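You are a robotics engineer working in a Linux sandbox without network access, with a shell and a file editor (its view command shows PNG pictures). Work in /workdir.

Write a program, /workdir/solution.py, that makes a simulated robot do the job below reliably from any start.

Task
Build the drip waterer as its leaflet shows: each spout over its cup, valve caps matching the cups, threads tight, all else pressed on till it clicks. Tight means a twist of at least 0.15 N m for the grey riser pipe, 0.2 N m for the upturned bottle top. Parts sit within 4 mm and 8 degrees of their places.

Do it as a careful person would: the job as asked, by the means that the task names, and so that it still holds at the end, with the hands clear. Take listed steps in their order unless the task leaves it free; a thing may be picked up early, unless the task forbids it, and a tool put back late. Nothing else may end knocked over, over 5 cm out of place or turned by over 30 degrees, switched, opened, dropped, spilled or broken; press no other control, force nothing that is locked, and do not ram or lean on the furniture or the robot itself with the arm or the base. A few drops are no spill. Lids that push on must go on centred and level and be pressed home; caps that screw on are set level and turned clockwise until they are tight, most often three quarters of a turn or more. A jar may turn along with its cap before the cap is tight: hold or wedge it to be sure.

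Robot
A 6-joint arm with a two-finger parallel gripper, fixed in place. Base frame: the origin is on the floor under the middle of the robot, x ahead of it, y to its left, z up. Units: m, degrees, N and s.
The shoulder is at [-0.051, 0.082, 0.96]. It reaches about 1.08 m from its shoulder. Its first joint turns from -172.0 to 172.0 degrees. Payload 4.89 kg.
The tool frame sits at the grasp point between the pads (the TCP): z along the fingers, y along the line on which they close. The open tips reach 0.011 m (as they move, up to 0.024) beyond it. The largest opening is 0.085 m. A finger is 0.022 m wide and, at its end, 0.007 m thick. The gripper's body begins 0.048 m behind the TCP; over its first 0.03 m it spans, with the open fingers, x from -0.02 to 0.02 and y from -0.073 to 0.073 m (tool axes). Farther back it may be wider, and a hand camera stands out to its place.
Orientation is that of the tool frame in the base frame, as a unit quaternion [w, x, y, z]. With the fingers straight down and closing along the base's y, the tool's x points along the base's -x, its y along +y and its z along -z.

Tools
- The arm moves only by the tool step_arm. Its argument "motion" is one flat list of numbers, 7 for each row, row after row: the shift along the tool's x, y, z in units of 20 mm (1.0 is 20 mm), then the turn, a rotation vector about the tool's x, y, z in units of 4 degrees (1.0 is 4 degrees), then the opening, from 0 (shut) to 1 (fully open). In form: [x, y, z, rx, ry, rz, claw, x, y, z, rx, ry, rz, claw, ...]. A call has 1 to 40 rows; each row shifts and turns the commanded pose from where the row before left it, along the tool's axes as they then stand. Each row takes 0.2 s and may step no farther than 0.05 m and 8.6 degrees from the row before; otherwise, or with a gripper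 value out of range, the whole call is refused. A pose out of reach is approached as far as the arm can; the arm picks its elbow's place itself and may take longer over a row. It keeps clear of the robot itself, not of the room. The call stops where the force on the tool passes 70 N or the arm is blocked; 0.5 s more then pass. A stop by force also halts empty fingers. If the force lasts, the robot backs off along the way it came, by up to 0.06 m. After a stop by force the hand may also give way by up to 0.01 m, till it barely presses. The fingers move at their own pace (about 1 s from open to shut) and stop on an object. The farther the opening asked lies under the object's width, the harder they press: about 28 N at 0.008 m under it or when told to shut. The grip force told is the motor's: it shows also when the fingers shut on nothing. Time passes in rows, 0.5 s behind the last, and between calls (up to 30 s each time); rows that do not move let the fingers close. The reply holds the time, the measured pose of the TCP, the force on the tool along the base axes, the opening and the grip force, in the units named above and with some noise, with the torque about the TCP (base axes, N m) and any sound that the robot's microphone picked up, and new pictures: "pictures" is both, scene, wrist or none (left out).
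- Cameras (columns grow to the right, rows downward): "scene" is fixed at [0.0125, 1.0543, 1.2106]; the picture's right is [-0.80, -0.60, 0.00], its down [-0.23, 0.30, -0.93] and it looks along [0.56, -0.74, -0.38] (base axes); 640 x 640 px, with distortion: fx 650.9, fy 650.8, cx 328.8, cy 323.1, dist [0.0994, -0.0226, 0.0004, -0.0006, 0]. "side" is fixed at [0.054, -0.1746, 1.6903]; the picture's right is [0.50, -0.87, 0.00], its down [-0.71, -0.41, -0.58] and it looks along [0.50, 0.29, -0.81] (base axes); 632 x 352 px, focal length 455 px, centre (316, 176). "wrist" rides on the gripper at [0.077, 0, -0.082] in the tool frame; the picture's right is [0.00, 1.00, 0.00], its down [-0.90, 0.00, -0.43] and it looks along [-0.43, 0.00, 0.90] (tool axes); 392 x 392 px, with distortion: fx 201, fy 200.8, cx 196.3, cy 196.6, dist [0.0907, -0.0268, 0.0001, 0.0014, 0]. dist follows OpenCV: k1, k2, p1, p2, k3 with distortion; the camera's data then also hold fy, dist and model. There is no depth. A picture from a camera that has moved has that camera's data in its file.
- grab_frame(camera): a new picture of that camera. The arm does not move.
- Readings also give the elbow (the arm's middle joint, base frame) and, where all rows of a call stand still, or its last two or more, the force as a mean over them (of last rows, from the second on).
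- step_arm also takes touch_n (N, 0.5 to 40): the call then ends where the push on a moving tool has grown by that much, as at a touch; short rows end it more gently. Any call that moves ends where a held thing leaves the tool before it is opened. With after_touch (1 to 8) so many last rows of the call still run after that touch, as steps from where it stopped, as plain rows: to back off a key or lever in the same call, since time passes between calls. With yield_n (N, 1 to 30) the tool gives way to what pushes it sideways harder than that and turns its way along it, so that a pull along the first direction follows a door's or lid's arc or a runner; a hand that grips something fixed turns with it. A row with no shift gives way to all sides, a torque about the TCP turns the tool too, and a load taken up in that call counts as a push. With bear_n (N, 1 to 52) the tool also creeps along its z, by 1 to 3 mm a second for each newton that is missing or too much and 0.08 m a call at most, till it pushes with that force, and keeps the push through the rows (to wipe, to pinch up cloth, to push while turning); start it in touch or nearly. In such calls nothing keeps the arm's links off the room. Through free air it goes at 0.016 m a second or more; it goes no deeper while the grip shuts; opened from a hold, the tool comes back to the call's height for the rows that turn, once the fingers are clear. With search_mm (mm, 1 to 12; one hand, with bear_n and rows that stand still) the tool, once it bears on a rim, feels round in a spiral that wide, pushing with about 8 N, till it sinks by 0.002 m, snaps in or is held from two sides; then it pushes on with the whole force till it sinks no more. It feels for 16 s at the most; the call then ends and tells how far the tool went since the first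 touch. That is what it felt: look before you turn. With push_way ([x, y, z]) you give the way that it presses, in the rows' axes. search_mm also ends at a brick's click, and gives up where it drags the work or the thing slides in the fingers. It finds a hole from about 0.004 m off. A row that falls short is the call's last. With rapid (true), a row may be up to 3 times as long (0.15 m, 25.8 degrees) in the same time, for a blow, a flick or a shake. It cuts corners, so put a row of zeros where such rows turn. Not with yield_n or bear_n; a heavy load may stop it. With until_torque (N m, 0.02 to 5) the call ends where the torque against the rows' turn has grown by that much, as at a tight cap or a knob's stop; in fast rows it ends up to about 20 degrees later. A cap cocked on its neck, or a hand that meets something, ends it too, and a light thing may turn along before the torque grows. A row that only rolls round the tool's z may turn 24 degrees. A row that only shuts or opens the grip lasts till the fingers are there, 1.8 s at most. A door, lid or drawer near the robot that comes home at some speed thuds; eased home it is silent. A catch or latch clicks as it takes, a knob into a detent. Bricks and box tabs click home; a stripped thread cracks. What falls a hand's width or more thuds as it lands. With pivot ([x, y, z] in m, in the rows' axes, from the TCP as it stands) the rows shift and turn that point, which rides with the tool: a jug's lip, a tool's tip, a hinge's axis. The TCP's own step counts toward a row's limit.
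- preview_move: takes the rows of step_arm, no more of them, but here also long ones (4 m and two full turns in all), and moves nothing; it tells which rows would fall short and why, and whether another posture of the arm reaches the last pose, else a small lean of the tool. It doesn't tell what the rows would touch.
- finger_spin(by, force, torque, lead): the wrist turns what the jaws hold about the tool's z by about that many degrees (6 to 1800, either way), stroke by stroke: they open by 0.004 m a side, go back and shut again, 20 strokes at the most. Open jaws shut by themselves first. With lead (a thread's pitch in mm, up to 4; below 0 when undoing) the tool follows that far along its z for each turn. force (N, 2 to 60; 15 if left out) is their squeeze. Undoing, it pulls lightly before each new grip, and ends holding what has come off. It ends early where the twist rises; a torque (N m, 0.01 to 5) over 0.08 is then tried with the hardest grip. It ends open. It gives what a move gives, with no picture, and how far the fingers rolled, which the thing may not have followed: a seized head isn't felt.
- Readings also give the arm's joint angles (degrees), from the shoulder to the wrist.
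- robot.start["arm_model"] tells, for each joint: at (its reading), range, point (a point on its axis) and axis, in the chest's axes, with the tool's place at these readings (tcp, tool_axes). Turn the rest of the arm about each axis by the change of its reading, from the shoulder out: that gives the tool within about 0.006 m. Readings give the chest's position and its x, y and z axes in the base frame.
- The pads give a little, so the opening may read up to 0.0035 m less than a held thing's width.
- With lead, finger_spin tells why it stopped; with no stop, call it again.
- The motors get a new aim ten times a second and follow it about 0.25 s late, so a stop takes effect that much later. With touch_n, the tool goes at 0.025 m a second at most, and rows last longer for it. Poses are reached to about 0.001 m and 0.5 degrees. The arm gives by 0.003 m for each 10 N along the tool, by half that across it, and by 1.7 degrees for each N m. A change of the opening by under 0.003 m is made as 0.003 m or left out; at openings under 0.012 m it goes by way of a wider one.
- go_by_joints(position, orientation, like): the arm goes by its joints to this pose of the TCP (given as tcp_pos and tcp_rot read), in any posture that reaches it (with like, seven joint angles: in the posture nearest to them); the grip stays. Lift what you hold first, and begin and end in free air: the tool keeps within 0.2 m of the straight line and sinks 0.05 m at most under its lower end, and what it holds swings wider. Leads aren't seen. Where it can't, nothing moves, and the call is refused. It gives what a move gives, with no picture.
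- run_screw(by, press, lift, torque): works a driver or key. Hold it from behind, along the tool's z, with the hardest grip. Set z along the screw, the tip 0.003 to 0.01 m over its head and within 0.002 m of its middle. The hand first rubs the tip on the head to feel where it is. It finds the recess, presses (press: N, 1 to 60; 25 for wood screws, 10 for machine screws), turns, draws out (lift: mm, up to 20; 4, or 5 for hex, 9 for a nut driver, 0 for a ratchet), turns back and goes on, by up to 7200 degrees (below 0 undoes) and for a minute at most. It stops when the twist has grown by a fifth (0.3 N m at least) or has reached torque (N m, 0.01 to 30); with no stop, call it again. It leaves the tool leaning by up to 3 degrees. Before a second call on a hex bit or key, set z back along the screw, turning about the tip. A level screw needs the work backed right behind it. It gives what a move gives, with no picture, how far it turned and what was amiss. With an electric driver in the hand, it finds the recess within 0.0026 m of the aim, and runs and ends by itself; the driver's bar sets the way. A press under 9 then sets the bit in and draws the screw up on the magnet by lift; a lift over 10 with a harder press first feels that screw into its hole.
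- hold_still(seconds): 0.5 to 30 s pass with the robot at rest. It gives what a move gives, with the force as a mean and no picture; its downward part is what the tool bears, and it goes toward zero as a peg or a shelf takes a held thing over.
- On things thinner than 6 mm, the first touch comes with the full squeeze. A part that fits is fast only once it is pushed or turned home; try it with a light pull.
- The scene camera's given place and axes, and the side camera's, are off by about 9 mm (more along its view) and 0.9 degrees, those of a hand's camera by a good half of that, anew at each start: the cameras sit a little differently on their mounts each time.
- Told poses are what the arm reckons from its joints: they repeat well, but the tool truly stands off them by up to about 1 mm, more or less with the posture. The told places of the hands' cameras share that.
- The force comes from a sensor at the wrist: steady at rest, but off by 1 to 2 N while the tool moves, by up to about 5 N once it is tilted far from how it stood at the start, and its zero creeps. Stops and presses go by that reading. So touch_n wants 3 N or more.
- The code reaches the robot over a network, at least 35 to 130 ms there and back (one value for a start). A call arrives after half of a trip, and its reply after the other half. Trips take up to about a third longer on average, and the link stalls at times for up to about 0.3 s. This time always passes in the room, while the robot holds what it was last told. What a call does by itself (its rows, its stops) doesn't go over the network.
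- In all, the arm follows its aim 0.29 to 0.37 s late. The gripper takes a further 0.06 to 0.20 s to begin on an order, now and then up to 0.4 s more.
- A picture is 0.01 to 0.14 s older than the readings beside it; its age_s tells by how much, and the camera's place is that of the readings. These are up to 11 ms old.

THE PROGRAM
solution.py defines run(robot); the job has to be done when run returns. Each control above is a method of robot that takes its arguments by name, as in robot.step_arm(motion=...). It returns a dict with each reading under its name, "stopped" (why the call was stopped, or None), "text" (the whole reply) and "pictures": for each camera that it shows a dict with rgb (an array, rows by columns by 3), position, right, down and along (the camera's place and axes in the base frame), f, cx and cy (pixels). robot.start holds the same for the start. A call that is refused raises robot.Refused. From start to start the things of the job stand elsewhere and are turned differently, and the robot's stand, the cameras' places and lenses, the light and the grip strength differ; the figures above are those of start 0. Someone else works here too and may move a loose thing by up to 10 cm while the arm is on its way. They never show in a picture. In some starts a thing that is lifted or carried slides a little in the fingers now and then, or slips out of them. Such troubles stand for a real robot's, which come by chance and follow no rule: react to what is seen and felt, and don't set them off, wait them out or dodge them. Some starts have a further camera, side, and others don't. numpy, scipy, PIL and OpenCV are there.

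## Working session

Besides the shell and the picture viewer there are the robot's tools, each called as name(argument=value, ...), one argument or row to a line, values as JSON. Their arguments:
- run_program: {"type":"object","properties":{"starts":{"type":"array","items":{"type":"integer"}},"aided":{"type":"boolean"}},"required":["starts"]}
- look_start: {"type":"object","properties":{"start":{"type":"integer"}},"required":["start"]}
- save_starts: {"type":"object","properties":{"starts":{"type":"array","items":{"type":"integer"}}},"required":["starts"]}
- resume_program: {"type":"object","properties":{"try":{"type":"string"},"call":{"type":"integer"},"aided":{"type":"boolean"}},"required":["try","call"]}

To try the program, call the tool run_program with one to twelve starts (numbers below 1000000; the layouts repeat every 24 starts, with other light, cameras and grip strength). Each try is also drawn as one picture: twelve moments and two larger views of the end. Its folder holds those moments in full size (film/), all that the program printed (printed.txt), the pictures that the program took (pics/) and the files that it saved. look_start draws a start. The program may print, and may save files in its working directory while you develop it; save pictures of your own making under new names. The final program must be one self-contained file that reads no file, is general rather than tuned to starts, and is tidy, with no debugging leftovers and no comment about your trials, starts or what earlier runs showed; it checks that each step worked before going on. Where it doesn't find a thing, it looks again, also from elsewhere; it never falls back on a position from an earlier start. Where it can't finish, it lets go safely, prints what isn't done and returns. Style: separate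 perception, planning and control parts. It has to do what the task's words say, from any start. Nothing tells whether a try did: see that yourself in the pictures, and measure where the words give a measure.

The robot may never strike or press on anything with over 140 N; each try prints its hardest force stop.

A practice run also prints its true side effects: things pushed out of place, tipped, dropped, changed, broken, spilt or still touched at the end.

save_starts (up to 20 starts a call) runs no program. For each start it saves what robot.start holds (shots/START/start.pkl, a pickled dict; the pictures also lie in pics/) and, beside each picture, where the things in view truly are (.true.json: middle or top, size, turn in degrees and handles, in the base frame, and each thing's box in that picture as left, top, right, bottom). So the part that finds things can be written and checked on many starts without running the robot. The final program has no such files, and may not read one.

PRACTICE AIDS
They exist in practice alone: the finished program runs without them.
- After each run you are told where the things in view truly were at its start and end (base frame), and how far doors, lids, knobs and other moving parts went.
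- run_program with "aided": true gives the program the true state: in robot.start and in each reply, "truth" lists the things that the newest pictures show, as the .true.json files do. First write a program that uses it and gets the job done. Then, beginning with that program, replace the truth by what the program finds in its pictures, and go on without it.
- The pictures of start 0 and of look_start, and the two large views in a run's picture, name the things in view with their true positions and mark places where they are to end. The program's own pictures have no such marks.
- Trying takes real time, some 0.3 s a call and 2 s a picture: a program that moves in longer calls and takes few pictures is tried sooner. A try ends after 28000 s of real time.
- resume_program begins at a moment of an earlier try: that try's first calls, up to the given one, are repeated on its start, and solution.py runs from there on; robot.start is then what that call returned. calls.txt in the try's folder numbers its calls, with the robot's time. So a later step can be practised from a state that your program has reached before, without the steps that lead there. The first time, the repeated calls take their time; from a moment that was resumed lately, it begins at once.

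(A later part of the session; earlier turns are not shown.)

run_program(
  starts=[17,18,19,21,22,0,3,4,29,36],
  aided=true,
)

```text
start 17: the program ran to its end; ended at 2388 s after 1312 calls; force stops 0; side effects: none; picture: runs/023_start17/film.png
truly, at the start (base frame, m): slate waterer base middle [0.564, 0.295, 0.749], turned -92.0 degrees; red succulent cup middle [0.392, 0.275, 0.757], turned 160.0 degrees; orange strainer middle [0.464, 0.533, 0.74], turned -3.0 degrees; blue succulent cup middle [0.411, 0.041, 0.757], turned -124.0 degrees; white succulent cup middle [0.385, 0.529, 0.757], turned -147.0 degrees; yellow succulent cup middle [0.478, 0.795, 0.757], turned 112.0 degrees; blue valve cap middle [0.32, 0.674, 0.73], turned 106.0 degrees; yellow valve cap middle [0.317, 0.191, 0.73], turned -29.0 degrees; copper spout middle [0.592, -0.051, 0.787], turned -170.0 degrees; copper spout middle [0.533, -0.061, 0.787], turned -170.0 degrees; copper spout middle [0.651, -0.04, 0.787], turned -170.0 degrees; white valve cap middle [0.31, 0.13, 0.73], turned 102.0 degrees; copper spout middle [0.711, -0.03, 0.787], turned -170.0 degrees; black drain cap middle [0.757, 0.268, 0.73], turned -101.0 degrees; grey riser pipe middle [0.594, 0.805, 0.735], turned 158.0 degrees; red valve cap middle [0.515, 0.575, 0.73], turned 103.0 degrees
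truly, at the end (base frame, m): slate waterer base middle [0.564, 0.295, 0.749], turned -92.0 degrees; red succulent cup middle [0.518, 0.387, 0.775], turned -151.0 degrees; orange strainer middle [0.628, 0.458, 0.87], turned 95.0 degrees; blue succulent cup middle [0.512, 0.237, 0.775], turned -152.0 degrees; white succulent cup middle [0.509, 0.162, 0.775], turned -152.0 degrees; yellow succulent cup middle [0.514, 0.313, 0.775], turned -152.0 degrees; blue valve cap middle [0.618, 0.238, 0.775], turned 61.0 degrees; yellow valve cap middle [0.621, 0.313, 0.775], turned -22.0 degrees; copper spout middle [0.549, 0.166, 0.82], turned -93.0 degrees; copper spout middle [0.552, 0.241, 0.82], turned -93.0 degrees; copper spout middle [0.555, 0.315, 0.82], turned -93.0 degrees; white valve cap middle [0.615, 0.163, 0.775], turned 98.0 degrees; copper spout middle [0.558, 0.39, 0.82], turned -92.0 degrees; black drain cap middle [0.613, 0.115, 0.774], turned -118.0 degrees; grey riser pipe middle [0.627, 0.457, 0.82], turned -137.0 degrees; red valve cap middle [0.624, 0.388, 0.775], turned 146.0 degrees
END ['strainer'] robot 2388s real 2637s cpu 323s pics 367

start 18: the program ran to its end; ended at 1318 s after 792 calls; force stops 0; side effects: none; picture: runs/023_start18/film.png
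truly, at the start (base frame, m): slate waterer base middle [0.552, 0.406, 0.749], turned -86.0 degrees; red succulent cup middle [0.354, 0.432, 0.757], turned 125.0 degrees; orange strainer middle [0.649, 0.636, 0.74], turned 89.0 degrees; blue succulent cup middle [0.333, 0.108, 0.757], turned -112.0 degrees; white succulent cup middle [0.391, 0.704, 0.757], turned 141.0 degrees; yellow succulent cup middle [0.496, 0.681, 0.757], turned -177.0 degrees; blue valve cap middle [0.352, 0.601, 0.73], turned 45.0 degrees; yellow valve cap middle [0.42, 0.127, 0.73], turned -19.0 degrees; copper spout middle [0.657, 0.03, 0.787], turned -151.0 degrees; copper spout middle [0.604, 0.001, 0.787], turned -151.0 degrees; copper spout middle [0.709, 0.059, 0.787], turned -151.0 degrees; white valve cap middle [0.396, 0.202, 0.73], turned 141.0 degrees; copper spout middle [0.761, 0.089, 0.787], turned -151.0 degrees; black drain cap middle [0.424, 0.423, 0.73], turned -17.0 degrees; grey riser pipe middle [0.54, 0.837, 0.735], turned 43.0 degrees; red valve cap middle [0.345, 0.513, 0.73], turned -141.0 degrees
truly, at the end (base frame, m): slate waterer base middle [0.553, 0.406, 0.749], turned -86.0 degrees; red succulent cup middle [0.498, 0.494, 0.775], turned -145.0 degrees; orange strainer middle [0.641, 0.604, 0.728], turned 90.0 degrees; blue succulent cup middle [0.506, 0.344, 0.775], turned -148.0 degrees; white succulent cup middle [0.512, 0.269, 0.775], turned -145.0 degrees; yellow succulent cup middle [0.502, 0.419, 0.775], turned -148.0 degrees; blue valve cap middle [0.612, 0.355, 0.775], turned 18.0 degrees; yellow valve cap middle [0.607, 0.43, 0.775], turned 11.0 degrees; copper spout middle [0.541, 0.426, 0.82], turned -87.0 degrees; copper spout middle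 [0.536, 0.5, 0.82], turned -86.0 degrees; copper spout middle [0.546, 0.35, 0.82], turned -86.0 degrees; white valve cap middle [0.617, 0.28, 0.775], turned 152.0 degrees; copper spout middle [0.761, 0.088, 0.787], turned -150.0 degrees; black drain cap middle [0.62, 0.232, 0.774], turned -11.0 degrees; grey riser pipe middle [0.598, 0.575, 0.819], turned 156.0 degrees; red valve cap middle [0.602, 0.505, 0.775], turned -154.0 degrees
END ["white cup's spout", 'strainer', 'bottle top', 'lid'] robot 1318s real 993s cpu 83s pics 204

start 19: the program ran to its end; ended at 2911 s after 1669 calls; force stops 0; side effects: none; picture: runs/023_start19/film.png
truly, at the start (base frame, m): slate waterer base middle [0.523, 0.38, 0.749], turned -90.0 degrees; red succulent cup middle [0.34, 0.245, 0.757], turned -25.0 degrees; orange strainer middle [0.408, 0.698, 0.728], turned -141.0 degrees; blue succulent cup middle [0.309, 0.031, 0.757], turned -133.0 degrees; white succulent cup middle [0.382, 0.655, 0.757], turned -138.0 degrees; yellow succulent cup middle [0.493, 0.915, 0.757], turned 148.0 degrees; blue valve cap middle [0.349, 0.528, 0.73], turned 19.0 degrees; yellow valve cap middle [0.332, 0.424, 0.73], turned -32.0 degrees; copper spout middle [0.558, 0.024, 0.787], turned -173.0 degrees; copper spout middle [0.499, 0.017, 0.787], turned -173.0 degrees; copper spout middle [0.618, 0.031, 0.787], turned -173.0 degrees; white valve cap middle [0.272, 0.423, 0.73], turned -59.0 degrees; copper spout middle [0.678, 0.039, 0.787], turned -173.0 degrees; black drain cap middle [0.415, 0.447, 0.73], turned -98.0 degrees; grey riser pipe middle [0.334, 0.83, 0.735], turned -177.0 degrees; red valve cap middle [0.34, 0.751, 0.73], turned 162.0 degrees
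truly, at the end (base frame, m): slate waterer base middle [0.522, 0.382, 0.749], turned -91.0 degrees; red succulent cup middle [0.475, 0.474, 0.775], turned -154.0 degrees; orange strainer middle [0.581, 0.546, 0.87], turned -1.0 degrees; blue succulent cup middle [0.472, 0.323, 0.775], turned -149.0 degrees; white succulent cup middle [0.472, 0.249, 0.775], turned -151.0 degrees; yellow succulent cup middle [0.474, 0.398, 0.775], turned -148.0 degrees; blue valve cap middle [0.577, 0.326, 0.775], turned -12.0 degrees; yellow valve cap middle [0.578, 0.401, 0.775], turned -39.0 degrees; copper spout middle [0.511, 0.328, 0.82], turned -94.0 degrees; copper spout middle [0.51, 0.256, 0.82], turned -99.0 degrees; copper spout middle [0.512, 0.403, 0.82], turned -93.0 degrees; white valve cap middle [0.576, 0.251, 0.775], turned -93.0 degrees; copper spout middle [0.513, 0.477, 0.82], turned -92.0 degrees; black drain cap middle [0.575, 0.203, 0.774], turned -54.0 degrees; grey riser pipe middle [0.581, 0.546, 0.819], turned 127.0 degrees; red valve cap middle [0.58, 0.476, 0.775], turned -78.0 degrees
END ['strainer'] robot 2911s real 3178s cpu 371s pics 408

start 21: the program ran to its end; ended at 2907 s after 1521 calls; force stops 0; side effects: none; picture: runs/023_start21/film.png
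truly, at the start (base frame, m): slate waterer base middle [0.555, 0.35, 0.749], turned -90.0 degrees; red succulent cup middle [0.348, 0.159, 0.757], turned 12.0 degrees; orange strainer middle [0.532, 0.774, 0.74], turned -139.0 degrees; blue succulent cup middle [0.36, -0.045, 0.757], turned 172.0 degrees; white succulent cup middle [0.402, 0.589, 0.757], turned -149.0 degrees; yellow succulent cup middle [0.513, 0.648, 0.757], turned -109.0 degrees; blue valve cap middle [0.348, 0.27, 0.73], turned 57.0 degrees; yellow valve cap middle [0.444, 0.28, 0.73], turned 99.0 degrees; copper spout middle [0.606, -0.015, 0.787], turned 177.0 degrees; copper spout middle [0.546, -0.012, 0.787], turned 177.0 degrees; copper spout middle [0.665, -0.019, 0.787], turned 177.0 degrees; white valve cap middle [0.376, 0.513, 0.73], turned -31.0 degrees; copper spout middle [0.725, -0.022, 0.787], turned 177.0 degrees; black drain cap middle [0.693, 0.216, 0.73], turned 135.0 degrees; grey riser pipe middle [0.387, 0.447, 0.735], turned 4.0 degrees; red valve cap middle [0.393, 0.678, 0.73], turned -71.0 degrees
truly, at the end (base frame, m): slate waterer base middle [0.555, 0.35, 0.749], turned -90.0 degrees; red succulent cup middle [0.504, 0.442, 0.775], turned -154.0 degrees; orange strainer middle [0.612, 0.514, 0.87], turned -114.0 degrees; blue succulent cup middle [0.505, 0.29, 0.775], turned -149.0 degrees; white succulent cup middle [0.506, 0.216, 0.775], turned -150.0 degrees; yellow succulent cup middle [0.504, 0.365, 0.775], turned -150.0 degrees; blue valve cap middle [0.611, 0.295, 0.775], turned 54.0 degrees; yellow valve cap middle [0.611, 0.37, 0.775], turned -53.0 degrees; copper spout middle [0.605, -0.015, 0.787], turned 177.0 degrees; copper spout middle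 [0.545, -0.012, 0.787], turned 177.0 degrees; copper spout middle [0.665, -0.019, 0.787], turned 177.0 degrees; white valve cap middle [0.611, 0.22, 0.775], turned -63.0 degrees; copper spout middle [0.51, 0.408, 0.765], turned -77.0 degrees; black drain cap middle [0.611, 0.172, 0.774], turned 150.0 degrees; grey riser pipe middle [0.611, 0.515, 0.819], turned -138.0 degrees; red valve cap middle [0.611, 0.445, 0.775], turned -96.0 degrees
END ["red cup's spout", "yellow cup's spout", "blue cup's spout", "white cup's spout", 'strainer'] robot 2907s real 3457s cpu 772s pics 421

start 22: the program ran to its end; ended at 2657 s after 1503 calls; force stops 4, the hardest at 91 N; side effects: none; picture: runs/023_start22/film.png
truly, at the start (base frame, m): slate waterer base middle [0.506, 0.422, 0.749], turned -90.0 degrees; red succulent cup middle [0.321, 0.176, 0.757], turned -64.0 degrees; orange strainer middle [0.626, 0.369, 0.74], turned 98.0 degrees; blue succulent cup middle [0.387, 0.066, 0.757], turned -100.0 degrees; white succulent cup middle [0.281, 0.589, 0.757], turned -153.0 degrees; yellow succulent cup middle [0.398, 0.68, 0.757], turned 102.0 degrees; blue valve cap middle [0.322, 0.356, 0.73], turned -38.0 degrees; yellow valve cap middle [0.332, 0.283, 0.73], turned -161.0 degrees; copper spout middle [0.54, 0.074, 0.787], turned 171.0 degrees; copper spout middle [0.48, 0.083, 0.787], turned 171.0 degrees; copper spout middle [0.599, 0.065, 0.787], turned 171.0 degrees; white valve cap middle [0.467, 0.676, 0.73], turned 138.0 degrees; copper spout middle [0.658, 0.056, 0.787], turned 171.0 degrees; black drain cap middle [0.397, 0.143, 0.73], turned 148.0 degrees; grey riser pipe middle [0.375, 0.891, 0.735], turned 27.0 degrees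; red valve cap middle [0.386, 0.472, 0.73], turned 161.0 degrees
truly, at the end (base frame, m): slate waterer base middle [0.551, 0.453, 0.749], turned -95.0 degrees; red succulent cup middle [0.512, 0.547, 0.775], turned -149.0 degrees; orange strainer middle [0.622, 0.612, 0.87], turned 127.0 degrees; blue succulent cup middle [0.496, 0.4, 0.775], turned -162.0 degrees; white succulent cup middle [0.491, 0.324, 0.775], turned -156.0 degrees; yellow succulent cup middle [0.505, 0.473, 0.775], turned -153.0 degrees; blue valve cap middle [0.602, 0.393, 0.775], turned -56.0 degrees; yellow valve cap middle [0.609, 0.468, 0.775], turned -166.0 degrees; copper spout middle [0.542, 0.473, 0.82], turned -95.0 degrees; copper spout middle [0.536, 0.398, 0.82], turned -94.0 degrees; copper spout middle [0.549, 0.548, 0.82], turned -94.0 degrees; white valve cap middle [0.595, 0.318, 0.775], turned 91.0 degrees; copper spout middle [0.529, 0.324, 0.82], turned -95.0 degrees; black drain cap middle [0.591, 0.27, 0.774], turned 20.0 degrees; grey riser pipe middle [0.622, 0.612, 0.819], turned 125.0 degrees; red valve cap middle [0.616, 0.542, 0.775], turned 163.0 degrees
END ['red cup', 'yellow cup', 'blue cup', 'white cup', 'red valve cap', 'yellow valve cap', 'blue valve cap', 'white valve cap', "red cup's spout", "yellow cup's spout", "blue cup's spout", "white cup's spout", 'drain cap', 'riser pipe', 'strainer', 'bottle top'] robot 2657s real 2952s cpu 414s pics 421

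start 0: the program ran to its end; ended at 2217 s after 1164 calls; force stops 0; side effects: none; picture: runs/023_start0/film.png
truly, at the start (base frame, m): slate waterer base middle [0.62, 0.204, 0.749], turned -92.0 degrees; red succulent cup middle [0.406, -0.097, 0.757], turned 76.0 degrees; orange strainer middle [0.645, 0.45, 0.74], turned -66.0 degrees; blue succulent cup middle [0.413, 0.014, 0.757], turned -83.0 degrees; white succulent cup middle [0.418, 0.495, 0.757], turned -23.0 degrees; yellow succulent cup middle [0.529, 0.538, 0.757], turned -82.0 degrees; blue valve cap middle [0.5, 0.162, 0.73], turned -142.0 degrees; yellow valve cap middle [0.359, 0.239, 0.73], turned -57.0 degrees; copper spout middle [0.619, -0.139, 0.787], turned 160.0 degrees; copper spout middle [0.562, -0.119, 0.787], turned 160.0 degrees; copper spout middle [0.675, -0.16, 0.787], turned 160.0 degrees; white valve cap middle [0.458, 0.239, 0.73], turned 160.0 degrees; copper spout middle [0.732, -0.18, 0.787], turned 160.0 degrees; black drain cap middle [0.4, 0.162, 0.73], turned -84.0 degrees; grey riser pipe middle [0.465, 0.345, 0.735], turned -44.0 degrees; red valve cap middle [0.422, 0.088, 0.73], turned 96.0 degrees
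truly, at the end (base frame, m): slate waterer base middle [0.624, 0.205, 0.749], turned -93.0 degrees; red succulent cup middle [0.579, 0.298, 0.775], turned -152.0 degrees; orange strainer middle [0.689, 0.367, 0.87], turned -102.0 degrees; blue succulent cup middle [0.572, 0.148, 0.775], turned -155.0 degrees; white succulent cup middle [0.568, 0.074, 0.775], turned -154.0 degrees; yellow succulent cup middle [0.575, 0.223, 0.775], turned -153.0 degrees; blue valve cap middle [0.677, 0.147, 0.775], turned -135.0 degrees; yellow valve cap middle [0.681, 0.222, 0.775], turned -63.0 degrees; copper spout middle [0.61, 0.151, 0.82], turned -93.0 degrees; copper spout middle [0.606, 0.075, 0.82], turned -92.0 degrees; copper spout middle [0.614, 0.225, 0.82], turned -92.0 degrees; white valve cap middle [0.672, 0.072, 0.775], turned 146.0 degrees; copper spout middle [0.618, 0.3, 0.82], turned -93.0 degrees; black drain cap middle [0.67, 0.024, 0.774], turned -85.0 degrees; grey riser pipe middle [0.689, 0.367, 0.819], turned 137.0 degrees; red valve cap middle [0.685, 0.297, 0.775], turned 108.0 degrees
END ['strainer'] robot 2217s real 2794s cpu 462s pics 321

start 3: the program ran to its end; ended at 2554 s after 1482 calls; force stops 0; side effects: none; picture: runs/023_start3/film.png
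truly, at the start (base frame, m): slate waterer base middle [0.478, 0.182, 0.749], turned -99.0 degrees; red succulent cup middle [0.274, 0.09, 0.757], turned 148.0 degrees; orange strainer middle [0.563, 0.423, 0.74], turned -29.0 degrees; blue succulent cup middle [0.337, -0.154, 0.757], turned -119.0 degrees; white succulent cup middle [0.299, 0.384, 0.757], turned 46.0 degrees; yellow succulent cup middle [0.485, 0.572, 0.757], turned -93.0 degrees; blue valve cap middle [0.262, 0.173, 0.73], turned 18.0 degrees; yellow valve cap middle [0.276, 0.263, 0.73], turned 123.0 degrees; copper spout middle [0.532, -0.142, 0.787], turned -175.0 degrees; copper spout middle [0.472, -0.147, 0.787], turned -175.0 degrees; copper spout middle [0.591, -0.136, 0.787], turned -175.0 degrees; white valve cap middle [0.32, -0.036, 0.73], turned -82.0 degrees; copper spout middle [0.651, -0.131, 0.787], turned -175.0 degrees; black drain cap middle [0.277, -0.073, 0.73], turned -93.0 degrees; grey riser pipe middle [0.433, 0.473, 0.735], turned 178.0 degrees; red valve cap middle [0.625, 0.179, 0.73], turned -15.0 degrees
truly, at the end (base frame, m): slate waterer base middle [0.495, 0.203, 0.749], turned -103.0 degrees; red succulent cup middle [0.468, 0.303, 0.775], turned -163.0 degrees; orange strainer middle [0.587, 0.351, 0.872], turned -42.0 degrees; blue succulent cup middle [0.434, 0.156, 0.775], turned -164.0 degrees; white succulent cup middle [0.417, 0.084, 0.775], turned -164.0 degrees; yellow succulent cup middle [0.45, 0.229, 0.775], turned -163.0 degrees; blue valve cap middle [0.537, 0.136, 0.775], turned -11.0 degrees; yellow valve cap middle [0.554, 0.209, 0.775], turned 96.0 degrees; copper spout middle [0.472, 0.151, 0.82], turned -103.0 degrees; copper spout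 middle [0.455, 0.079, 0.82], turned -103.0 degrees; copper spout middle [0.489, 0.225, 0.82], turned -103.0 degrees; white valve cap middle [0.52, 0.063, 0.775], turned -62.0 degrees; copper spout middle [0.506, 0.298, 0.82], turned -103.0 degrees; black drain cap middle [0.509, 0.017, 0.774], turned -47.0 degrees; grey riser pipe middle [0.587, 0.351, 0.822], turned 161.0 degrees; red valve cap middle [0.571, 0.282, 0.775], turned -9.0 degrees
END ['strainer'] robot 2554s real 2763s cpu 377s pics 421

start 4: the program ran to its end; ended at 2646 s after 1439 calls; force stops 0; side effects: none; picture: runs/023_start4/film.png
truly, at the start (base frame, m): slate waterer base middle [0.565, 0.172, 0.749], turned -91.0 degrees; red succulent cup middle [0.384, -0.074, 0.757], turned 145.0 degrees; orange strainer middle [0.591, 0.618, 0.74], turned -124.0 degrees; blue succulent cup middle [0.373, -0.209, 0.757], turned 94.0 degrees; white succulent cup middle [0.454, 0.448, 0.757], turned -6.0 degrees; yellow succulent cup middle [0.358, 0.534, 0.757], turned -177.0 degrees; blue valve cap middle [0.45, 0.308, 0.73], turned 25.0 degrees; yellow valve cap middle [0.754, 0.176, 0.73], turned -148.0 degrees; copper spout middle [0.56, -0.174, 0.787], turned 165.0 degrees; copper spout middle [0.502, -0.158, 0.787], turned 165.0 degrees; copper spout middle [0.618, -0.189, 0.787], turned 165.0 degrees; white valve cap middle [0.376, 0.242, 0.73], turned 111.0 degrees; copper spout middle [0.676, -0.205, 0.787], turned 165.0 degrees; black drain cap middle [0.388, 0.357, 0.73], turned 24.0 degrees; grey riser pipe middle [0.501, 0.516, 0.775], turned -59.0 degrees; red valve cap middle [0.433, 0.2, 0.73], turned -89.0 degrees
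truly, at the end (base frame, m): slate waterer base middle [0.565, 0.172, 0.749], turned -91.0 degrees; red succulent cup middle [0.518, 0.264, 0.775], turned -152.0 degrees; orange strainer middle [0.624, 0.335, 0.87], turned -98.0 degrees; blue succulent cup middle [0.514, 0.114, 0.775], turned -152.0 degrees; white succulent cup middle [0.513, 0.039, 0.775], turned -153.0 degrees; yellow succulent cup middle [0.516, 0.188, 0.775], turned -150.0 degrees; blue valve cap middle [0.62, 0.116, 0.775], turned 7.0 degrees; yellow valve cap middle [0.622, 0.191, 0.775], turned -147.0 degrees; copper spout middle [0.552, 0.043, 0.82], turned -92.0 degrees; copper spout middle [0.553, 0.118, 0.82], turned -94.0 degrees; copper spout middle [0.555, 0.191, 0.82], turned -89.0 degrees; white valve cap middle [0.618, 0.041, 0.775], turned 81.0 degrees; copper spout middle [0.557, 0.267, 0.82], turned -91.0 degrees; black drain cap middle [0.617, -0.007, 0.774], turned -8.0 degrees; grey riser pipe middle [0.625, 0.336, 0.82], turned 34.0 degrees; red valve cap middle [0.623, 0.266, 0.775], turned -86.0 degrees
END ['strainer'] robot 2646s real 3528s cpu 813s pics 413

start 29: the program ran to its end; ended at 2740 s after 1498 calls; force stops 0; side effects: none; picture: runs/023_start29/film.png
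truly, at the start (base frame, m): slate waterer base middle [0.665, 0.255, 0.749], turned -87.0 degrees; red succulent cup middle [0.547, -0.015, 0.757], turned 21.0 degrees; orange strainer middle [0.673, 0.638, 0.745], turned -170.0 degrees; blue succulent cup middle [0.497, 0.135, 0.757], turned -40.0 degrees; white succulent cup middle [0.46, 0.302, 0.757], turned 63.0 degrees; yellow succulent cup middle [0.447, 0.593, 0.757], turned -126.0 degrees; blue valve cap middle [0.53, 0.416, 0.73], turned 48.0 degrees; yellow valve cap middle [0.486, 0.475, 0.73], turned -163.0 degrees; copper spout middle [0.762, -0.11, 0.787], turned 176.0 degrees; copper spout middle [0.702, -0.106, 0.787], turned 176.0 degrees; copper spout middle [0.822, -0.114, 0.787], turned 176.0 degrees; white valve cap middle [0.446, 0.406, 0.73], turned -20.0 degrees; copper spout middle [0.882, -0.118, 0.787], turned 176.0 degrees; black drain cap middle [0.539, 0.212, 0.73], turned -67.0 degrees; grey riser pipe middle [0.596, 0.571, 0.735], turned 62.0 degrees; red valve cap middle [0.537, 0.342, 0.73], turned -146.0 degrees
truly, at the end (base frame, m): slate waterer base middle [0.675, 0.258, 0.749], turned -90.0 degrees; red succulent cup middle [0.627, 0.349, 0.775], turned -149.0 degrees; orange strainer middle [0.731, 0.423, 0.87], turned 85.0 degrees; blue succulent cup middle [0.626, 0.2, 0.775], turned -152.0 degrees; white succulent cup middle [0.626, 0.124, 0.775], turned -151.0 degrees; yellow succulent cup middle [0.627, 0.274, 0.775], turned -150.0 degrees; blue valve cap middle [0.73, 0.203, 0.775], turned 12.0 degrees; yellow valve cap middle [0.731, 0.278, 0.775], turned -180.0 degrees; copper spout middle [0.664, 0.279, 0.82], turned -91.0 degrees; copper spout middle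 [0.665, 0.354, 0.82], turned -92.0 degrees; copper spout middle [0.664, 0.203, 0.82], turned -90.0 degrees; white valve cap middle [0.73, 0.128, 0.775], turned -52.0 degrees; copper spout middle [0.663, 0.129, 0.82], turned -93.0 degrees; black drain cap middle [0.729, 0.08, 0.774], turned -81.0 degrees; grey riser pipe middle [0.732, 0.423, 0.819], turned 158.0 degrees; red valve cap middle [0.731, 0.353, 0.775], turned -102.0 degrees
END ['strainer'] robot 2740s real 3037s cpu 429s pics 421

start 36: the program ran to its end; ended at 3374 s after 1629 calls; force stops 1, the hardest at 70 N; side effects: none; picture: runs/023_start36/film.png
truly, at the start (base frame, m): slate waterer base middle [0.699, 0.242, 0.749], turned -93.0 degrees; red succulent cup middle [0.524, 0.025, 0.757], turned 116.0 degrees; orange strainer middle [0.542, 0.581, 0.74], turned 128.0 degrees; blue succulent cup middle [0.571, -0.127, 0.757], turned 129.0 degrees; white succulent cup middle [0.5, 0.466, 0.757], turned -151.0 degrees; yellow succulent cup middle [0.65, 0.578, 0.757], turned -62.0 degrees; blue valve cap middle [0.791, 0.486, 0.73], turned -76.0 degrees; yellow valve cap middle [0.481, 0.305, 0.73], turned 129.0 degrees; copper spout middle [0.849, -0.089, 0.787], turned 177.0 degrees; copper spout middle [0.789, -0.086, 0.787], turned 177.0 degrees; copper spout middle [0.909, -0.092, 0.787], turned 177.0 degrees; white valve cap middle [0.55, 0.268, 0.73], turned 59.0 degrees; copper spout middle [0.969, -0.095, 0.787], turned 177.0 degrees; black drain cap middle [0.554, 0.361, 0.73], turned 140.0 degrees; grey riser pipe middle [0.653, 0.492, 0.735], turned 174.0 degrees; red valve cap middle [0.54, 0.109, 0.73], turned 77.0 degrees
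truly, at the end (base frame, m): slate waterer base middle [0.7, 0.243, 0.749], turned -94.0 degrees; red succulent cup middle [0.497, 0.408, 0.742], turned -46.0 degrees; orange strainer middle [0.767, 0.403, 0.87], turned 100.0 degrees; blue succulent cup middle [0.648, 0.187, 0.775], turned -153.0 degrees; white succulent cup middle [0.641, 0.111, 0.775], turned -153.0 degrees; yellow succulent cup middle [0.651, 0.262, 0.775], turned -156.0 degrees; blue valve cap middle [0.752, 0.184, 0.775], turned -107.0 degrees; yellow valve cap middle [0.757, 0.259, 0.775], turned 124.0 degrees; copper spout middle [0.691, 0.264, 0.82], turned -94.0 degrees; copper spout middle [0.692, 0.339, 0.819], turned -94.0 degrees; copper spout middle [0.686, 0.188, 0.82], turned -93.0 degrees; white valve cap middle [0.747, 0.11, 0.775], turned 59.0 degrees; copper spout middle [0.681, 0.114, 0.82], turned -93.0 degrees; black drain cap middle [0.744, 0.062, 0.774], turned 118.0 degrees; grey riser pipe middle [0.767, 0.404, 0.819], turned -58.0 degrees; red valve cap middle [0.762, 0.334, 0.775], turned 83.0 degrees
END ['red cup', 'strainer'] robot 3374s real 5161s cpu 2081s pics 421
```

```bash
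cd /workdir; ls; wc -l src/*; cat dev/sh.sh; ls runs 2>/dev/null | tail -3; cat src/i_job.py
```

```text
__pycache__
dev
ex0.py
lib0.py
mont.py
pics
runs
shots
solution.py
src
start0
tr.py
v
   202 src/a2_shapes.py
   104 src/a_geometry.py
   143 src/b_models.py
   106 src/c_arm.py
   180 src/d_view.py
   242 src/e_perceive.py
   240 src/e_scene.py
   303 src/f_plan.py
    81 src/g_control.py
   343 src/h_skills.py
   160 src/i_job.py
  2104 total
#!/bin/bash
# brief of a run: troubles and odd lines
for d in /workdir/runs/$1_start${2:-*}; do echo "## $(basename $d)"; python3 - $d <<'P'
import sys,re
import os
L=open(sys.argv[1]+('/debug.txt' if os.path.exists(sys.argv[1]+'/debug.txt') else '/printed.txt')).read().splitlines(); part=''
for l in L:
    if '=====' in l: part=l.split('===== ')[1]; continue
    show=not l.startswith('  ') or 'PREVIEW' in l or 'searched' in l or 'borne' in l or 'pushed 40' in l or 'NOTE' in l
    if 'TEXT' in l and not re.search(r'TEXT (heard: snap$|stopped in row \d+: the torque)',l): show=True
    m=re.search(r'ERR \[(.*?)\] tilt (\d+)/(\d+)( yaw (.*))?',l)
    if m and 'survey' not in l and (max(abs(float(x)) for x in m[1].split())>2 or abs(int(m[2])-int(m[3]))>3 or abs(float(m[5] or 0))>4): show=True
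    if 'check ' in l and 'None' in l: show=True
    m=re.search(r'confirm .*? (\d\.\d+) moved',l)
    if m and float(m[1])<0.48: show=True
    if show and not l.startswith('    ') and not l.startswith('  File'): print(part[:9].ljust(9),l[:200])
P
done
023_start3
023_start36
023_start4


# ======================================================================================
# The job
# ======================================================================================

ROUNDS, ATTEMPTS = 2, 5


class Job:
    """Puts the parts on the base, one by one in the leaflet's order."""

    def __init__(self, robot):
        self.scene, self.arm = Scene(), Arm(robot)
        self.planner = Planner(self.scene)
        self.hand = Hand(self.arm, self.planner)
        self.scout = Scout(self.hand)
        self.doubted = np.eye(4)

    def take(self, part, goal):
        """Picks the part up with a grasp that suits the goal. A last glance may call that off, once for each place."""
        _, grasp = self.hand.reach_one_of(
            self.planner.transfers(part, part.pose, goal),
            lambda option: [part.pose @ option[1].tool @ shift(z=-BACK_OFF), option[1].opening])
        DEBUG("grasp", grasp.key, grasp.bearing)
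        pose = self.scout.still_there(part, self.scout.look())
        if pose is not None:
            part.pose = pose
        elif apart(part.kind, part.pose, self.doubted) > 0.003:
            self.doubted = part.pose
            raise Trouble("it is no longer where it was")
        self.hand.close_on(part, part.pose @ grasp.tool, grasp.width)
        SNAP(self.scout)
        part.clicked = False
        self.hand.lift()

    def set_down(self, part, goal, joint):
        """Brings the held part to a pose on the table, or on the base wherever that now is, and lowers it there."""
        hand, base = self.hand, self.scene.base
        place, hover, looked = inverse(base.pose) @ goal, joint.entry + 0.014, False
        for _ in range(3):
            _, tool = hand.reach_one_of(self.planner.settings(part, goal, hand.hold, hand.width + RELEASE),
                                        lambda option: [raised(option[1], hover)])
            if joint is not ON_TABLE:
                seen = self.scout.still_there(base, self.scout.look())
                if seen is None and not looked:
                    self.scout.locate(base)
                    goal, looked = base.pose @ place, True
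                    continue
                tool = tool if seen is None else seen @ inverse(base.pose) @ tool
            if hand.lower(tool, joint):
                return
            hand.go(raised(tool, hover), step=0.01)
        raise Trouble("it does not slide onto its seat")

    def restand(self, part):
        """Moves the part to where it can be taken anew for its goal."""
        pose, joint = next(self.planner.stopovers(part), (None, None))
        if pose is None:
            raise Trouble("there is no way to take it")
        DEBUG("stopover", part.name, pose[:3, 2:].T.round(3).tolist())
        self.take(part, pose)
        self.set_down(part, pose, joint)
        self.hand.release()
        self.hand.back_off()
        self.scout.locate(part)

    def fetch(self, part):
        """Gets the part into the hand, after laying down what could roll away beside it."""
        for other in self.scene.parts:
            if other is not part and self.scene.is_perched(other) and other.solids.distance([part.centre])[0] < 0.06:
                self.scout.locate(other)
                if next(self.planner.stopovers(other), None):
                    self.restand(other)
        for _ in range(4):
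            goal = self.scene.goal(part)
            if is_handy(part, part.pose) and self.planner.transfer_cost(part, part.pose, goal) < np.inf:
                return self.take(part, goal)
            self.restand(part)
        raise Trouble("it can't be stood up")

    def choose_spout(self, part):
        """The spouts are all alike, so this one trades places with the loose one that should go next."""
        loose = [other for other in self.scene.parts if other.kind is SPOUT and not other.fixed and not other.clicked]
        if part in loose:
            best = min(loose, key=lambda other: self.planner.spout_rank(other, self.scene.goal(part)))
            (part.pose, part.upset), (best.pose, best.upset) = (best.pose, best.upset), (part.pose, part.upset)

    def install(self, part):
        hand, fixing = self.hand, part.joint.fixing
        self.choose_spout(part)
        self.scout.locate(part)
        if not self.scene.is_seated(part, part.pose) or fixing == "push" and not part.clicked:
            self.fetch(part)
            self.arm.sounds.clear()
            self.set_down(part, self.scene.goal(part), part.joint)
            part.clicked = hand.push_home() if fixing == "push" else self.arm.clicked
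            hand.release()
            hand.back_off()
        if fixing == "press" and not part.clicked:
            part.clicked = hand.press(part)
        if fixing in ("press", "push") and not part.clicked:
            raise Trouble("it does not click")
        if fixing == "screw":
            hand.screw(part, self.scene.goal(part))
        part.pose = self.scene.goal(part)
        if not self.scout.sees_in_place(part):
            raise Trouble("it is not to be seen in its place")
        part.fixed = True

    def put_aside(self, part):
        """Lowers the held part onto a free spot of the table, or else onto whatever is beneath it."""
        hand = self.hand
        with contextlib.suppress(Trouble):
            hand.lift()
            for pose in self.planner.resting_places(part):
                if next(self.planner.settings(part, pose, hand.hold, hand.width + RELEASE), None):
                    return self.set_down(part, pose, ON_TABLE)
        if hand.part is not None:
            hand.feel(raised(self.arm.aim, self.scene.level - part.centre[2]), ON_TABLE.force, step=0.004)

    def recover(self):
        """Frees the hand and draws it back."""
        with contextlib.suppress(Trouble):
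            if self.hand.part is not None:
                self.put_aside(self.hand.part)
        with contextlib.suppress(Trouble):
            if self.arm.asked == 0 and self.arm.opening > 0.002:
                self.hand.release(self.arm.opening + RELEASE)
            self.hand.back_off()

    def attempt(self, name, step, part=None):
        """Tries a step till it works, a few times at most; tells whether it did."""
        for _ in range(ATTEMPTS):
            try:
                DEBUG("=====", name)
                step()
                return True
            except Trouble as trouble:
                print(f"{name}: {trouble}")
                if part is not None:
                    part.upset = True
                self.recover()
        return False

    def run(self):
        parts = self.scene.parts
        if self.attempt("survey", self.scout.survey):
            for _ in range(ROUNDS):
                for part in parts:
                    if not part.fixed and all(other.fixed for other in parts if other.name == part.beneath):
                        self.attempt(part.name, functools.partial(self.install, part), part)
                self.attempt("review", self.scout.review)
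                if all(part.fixed for part in parts):
                    return print("The waterer is built.")
        print("Not done: " + ", ".join(part.name for part in parts if not part.fixed))


def run(robot):
    Job(robot).run()
```

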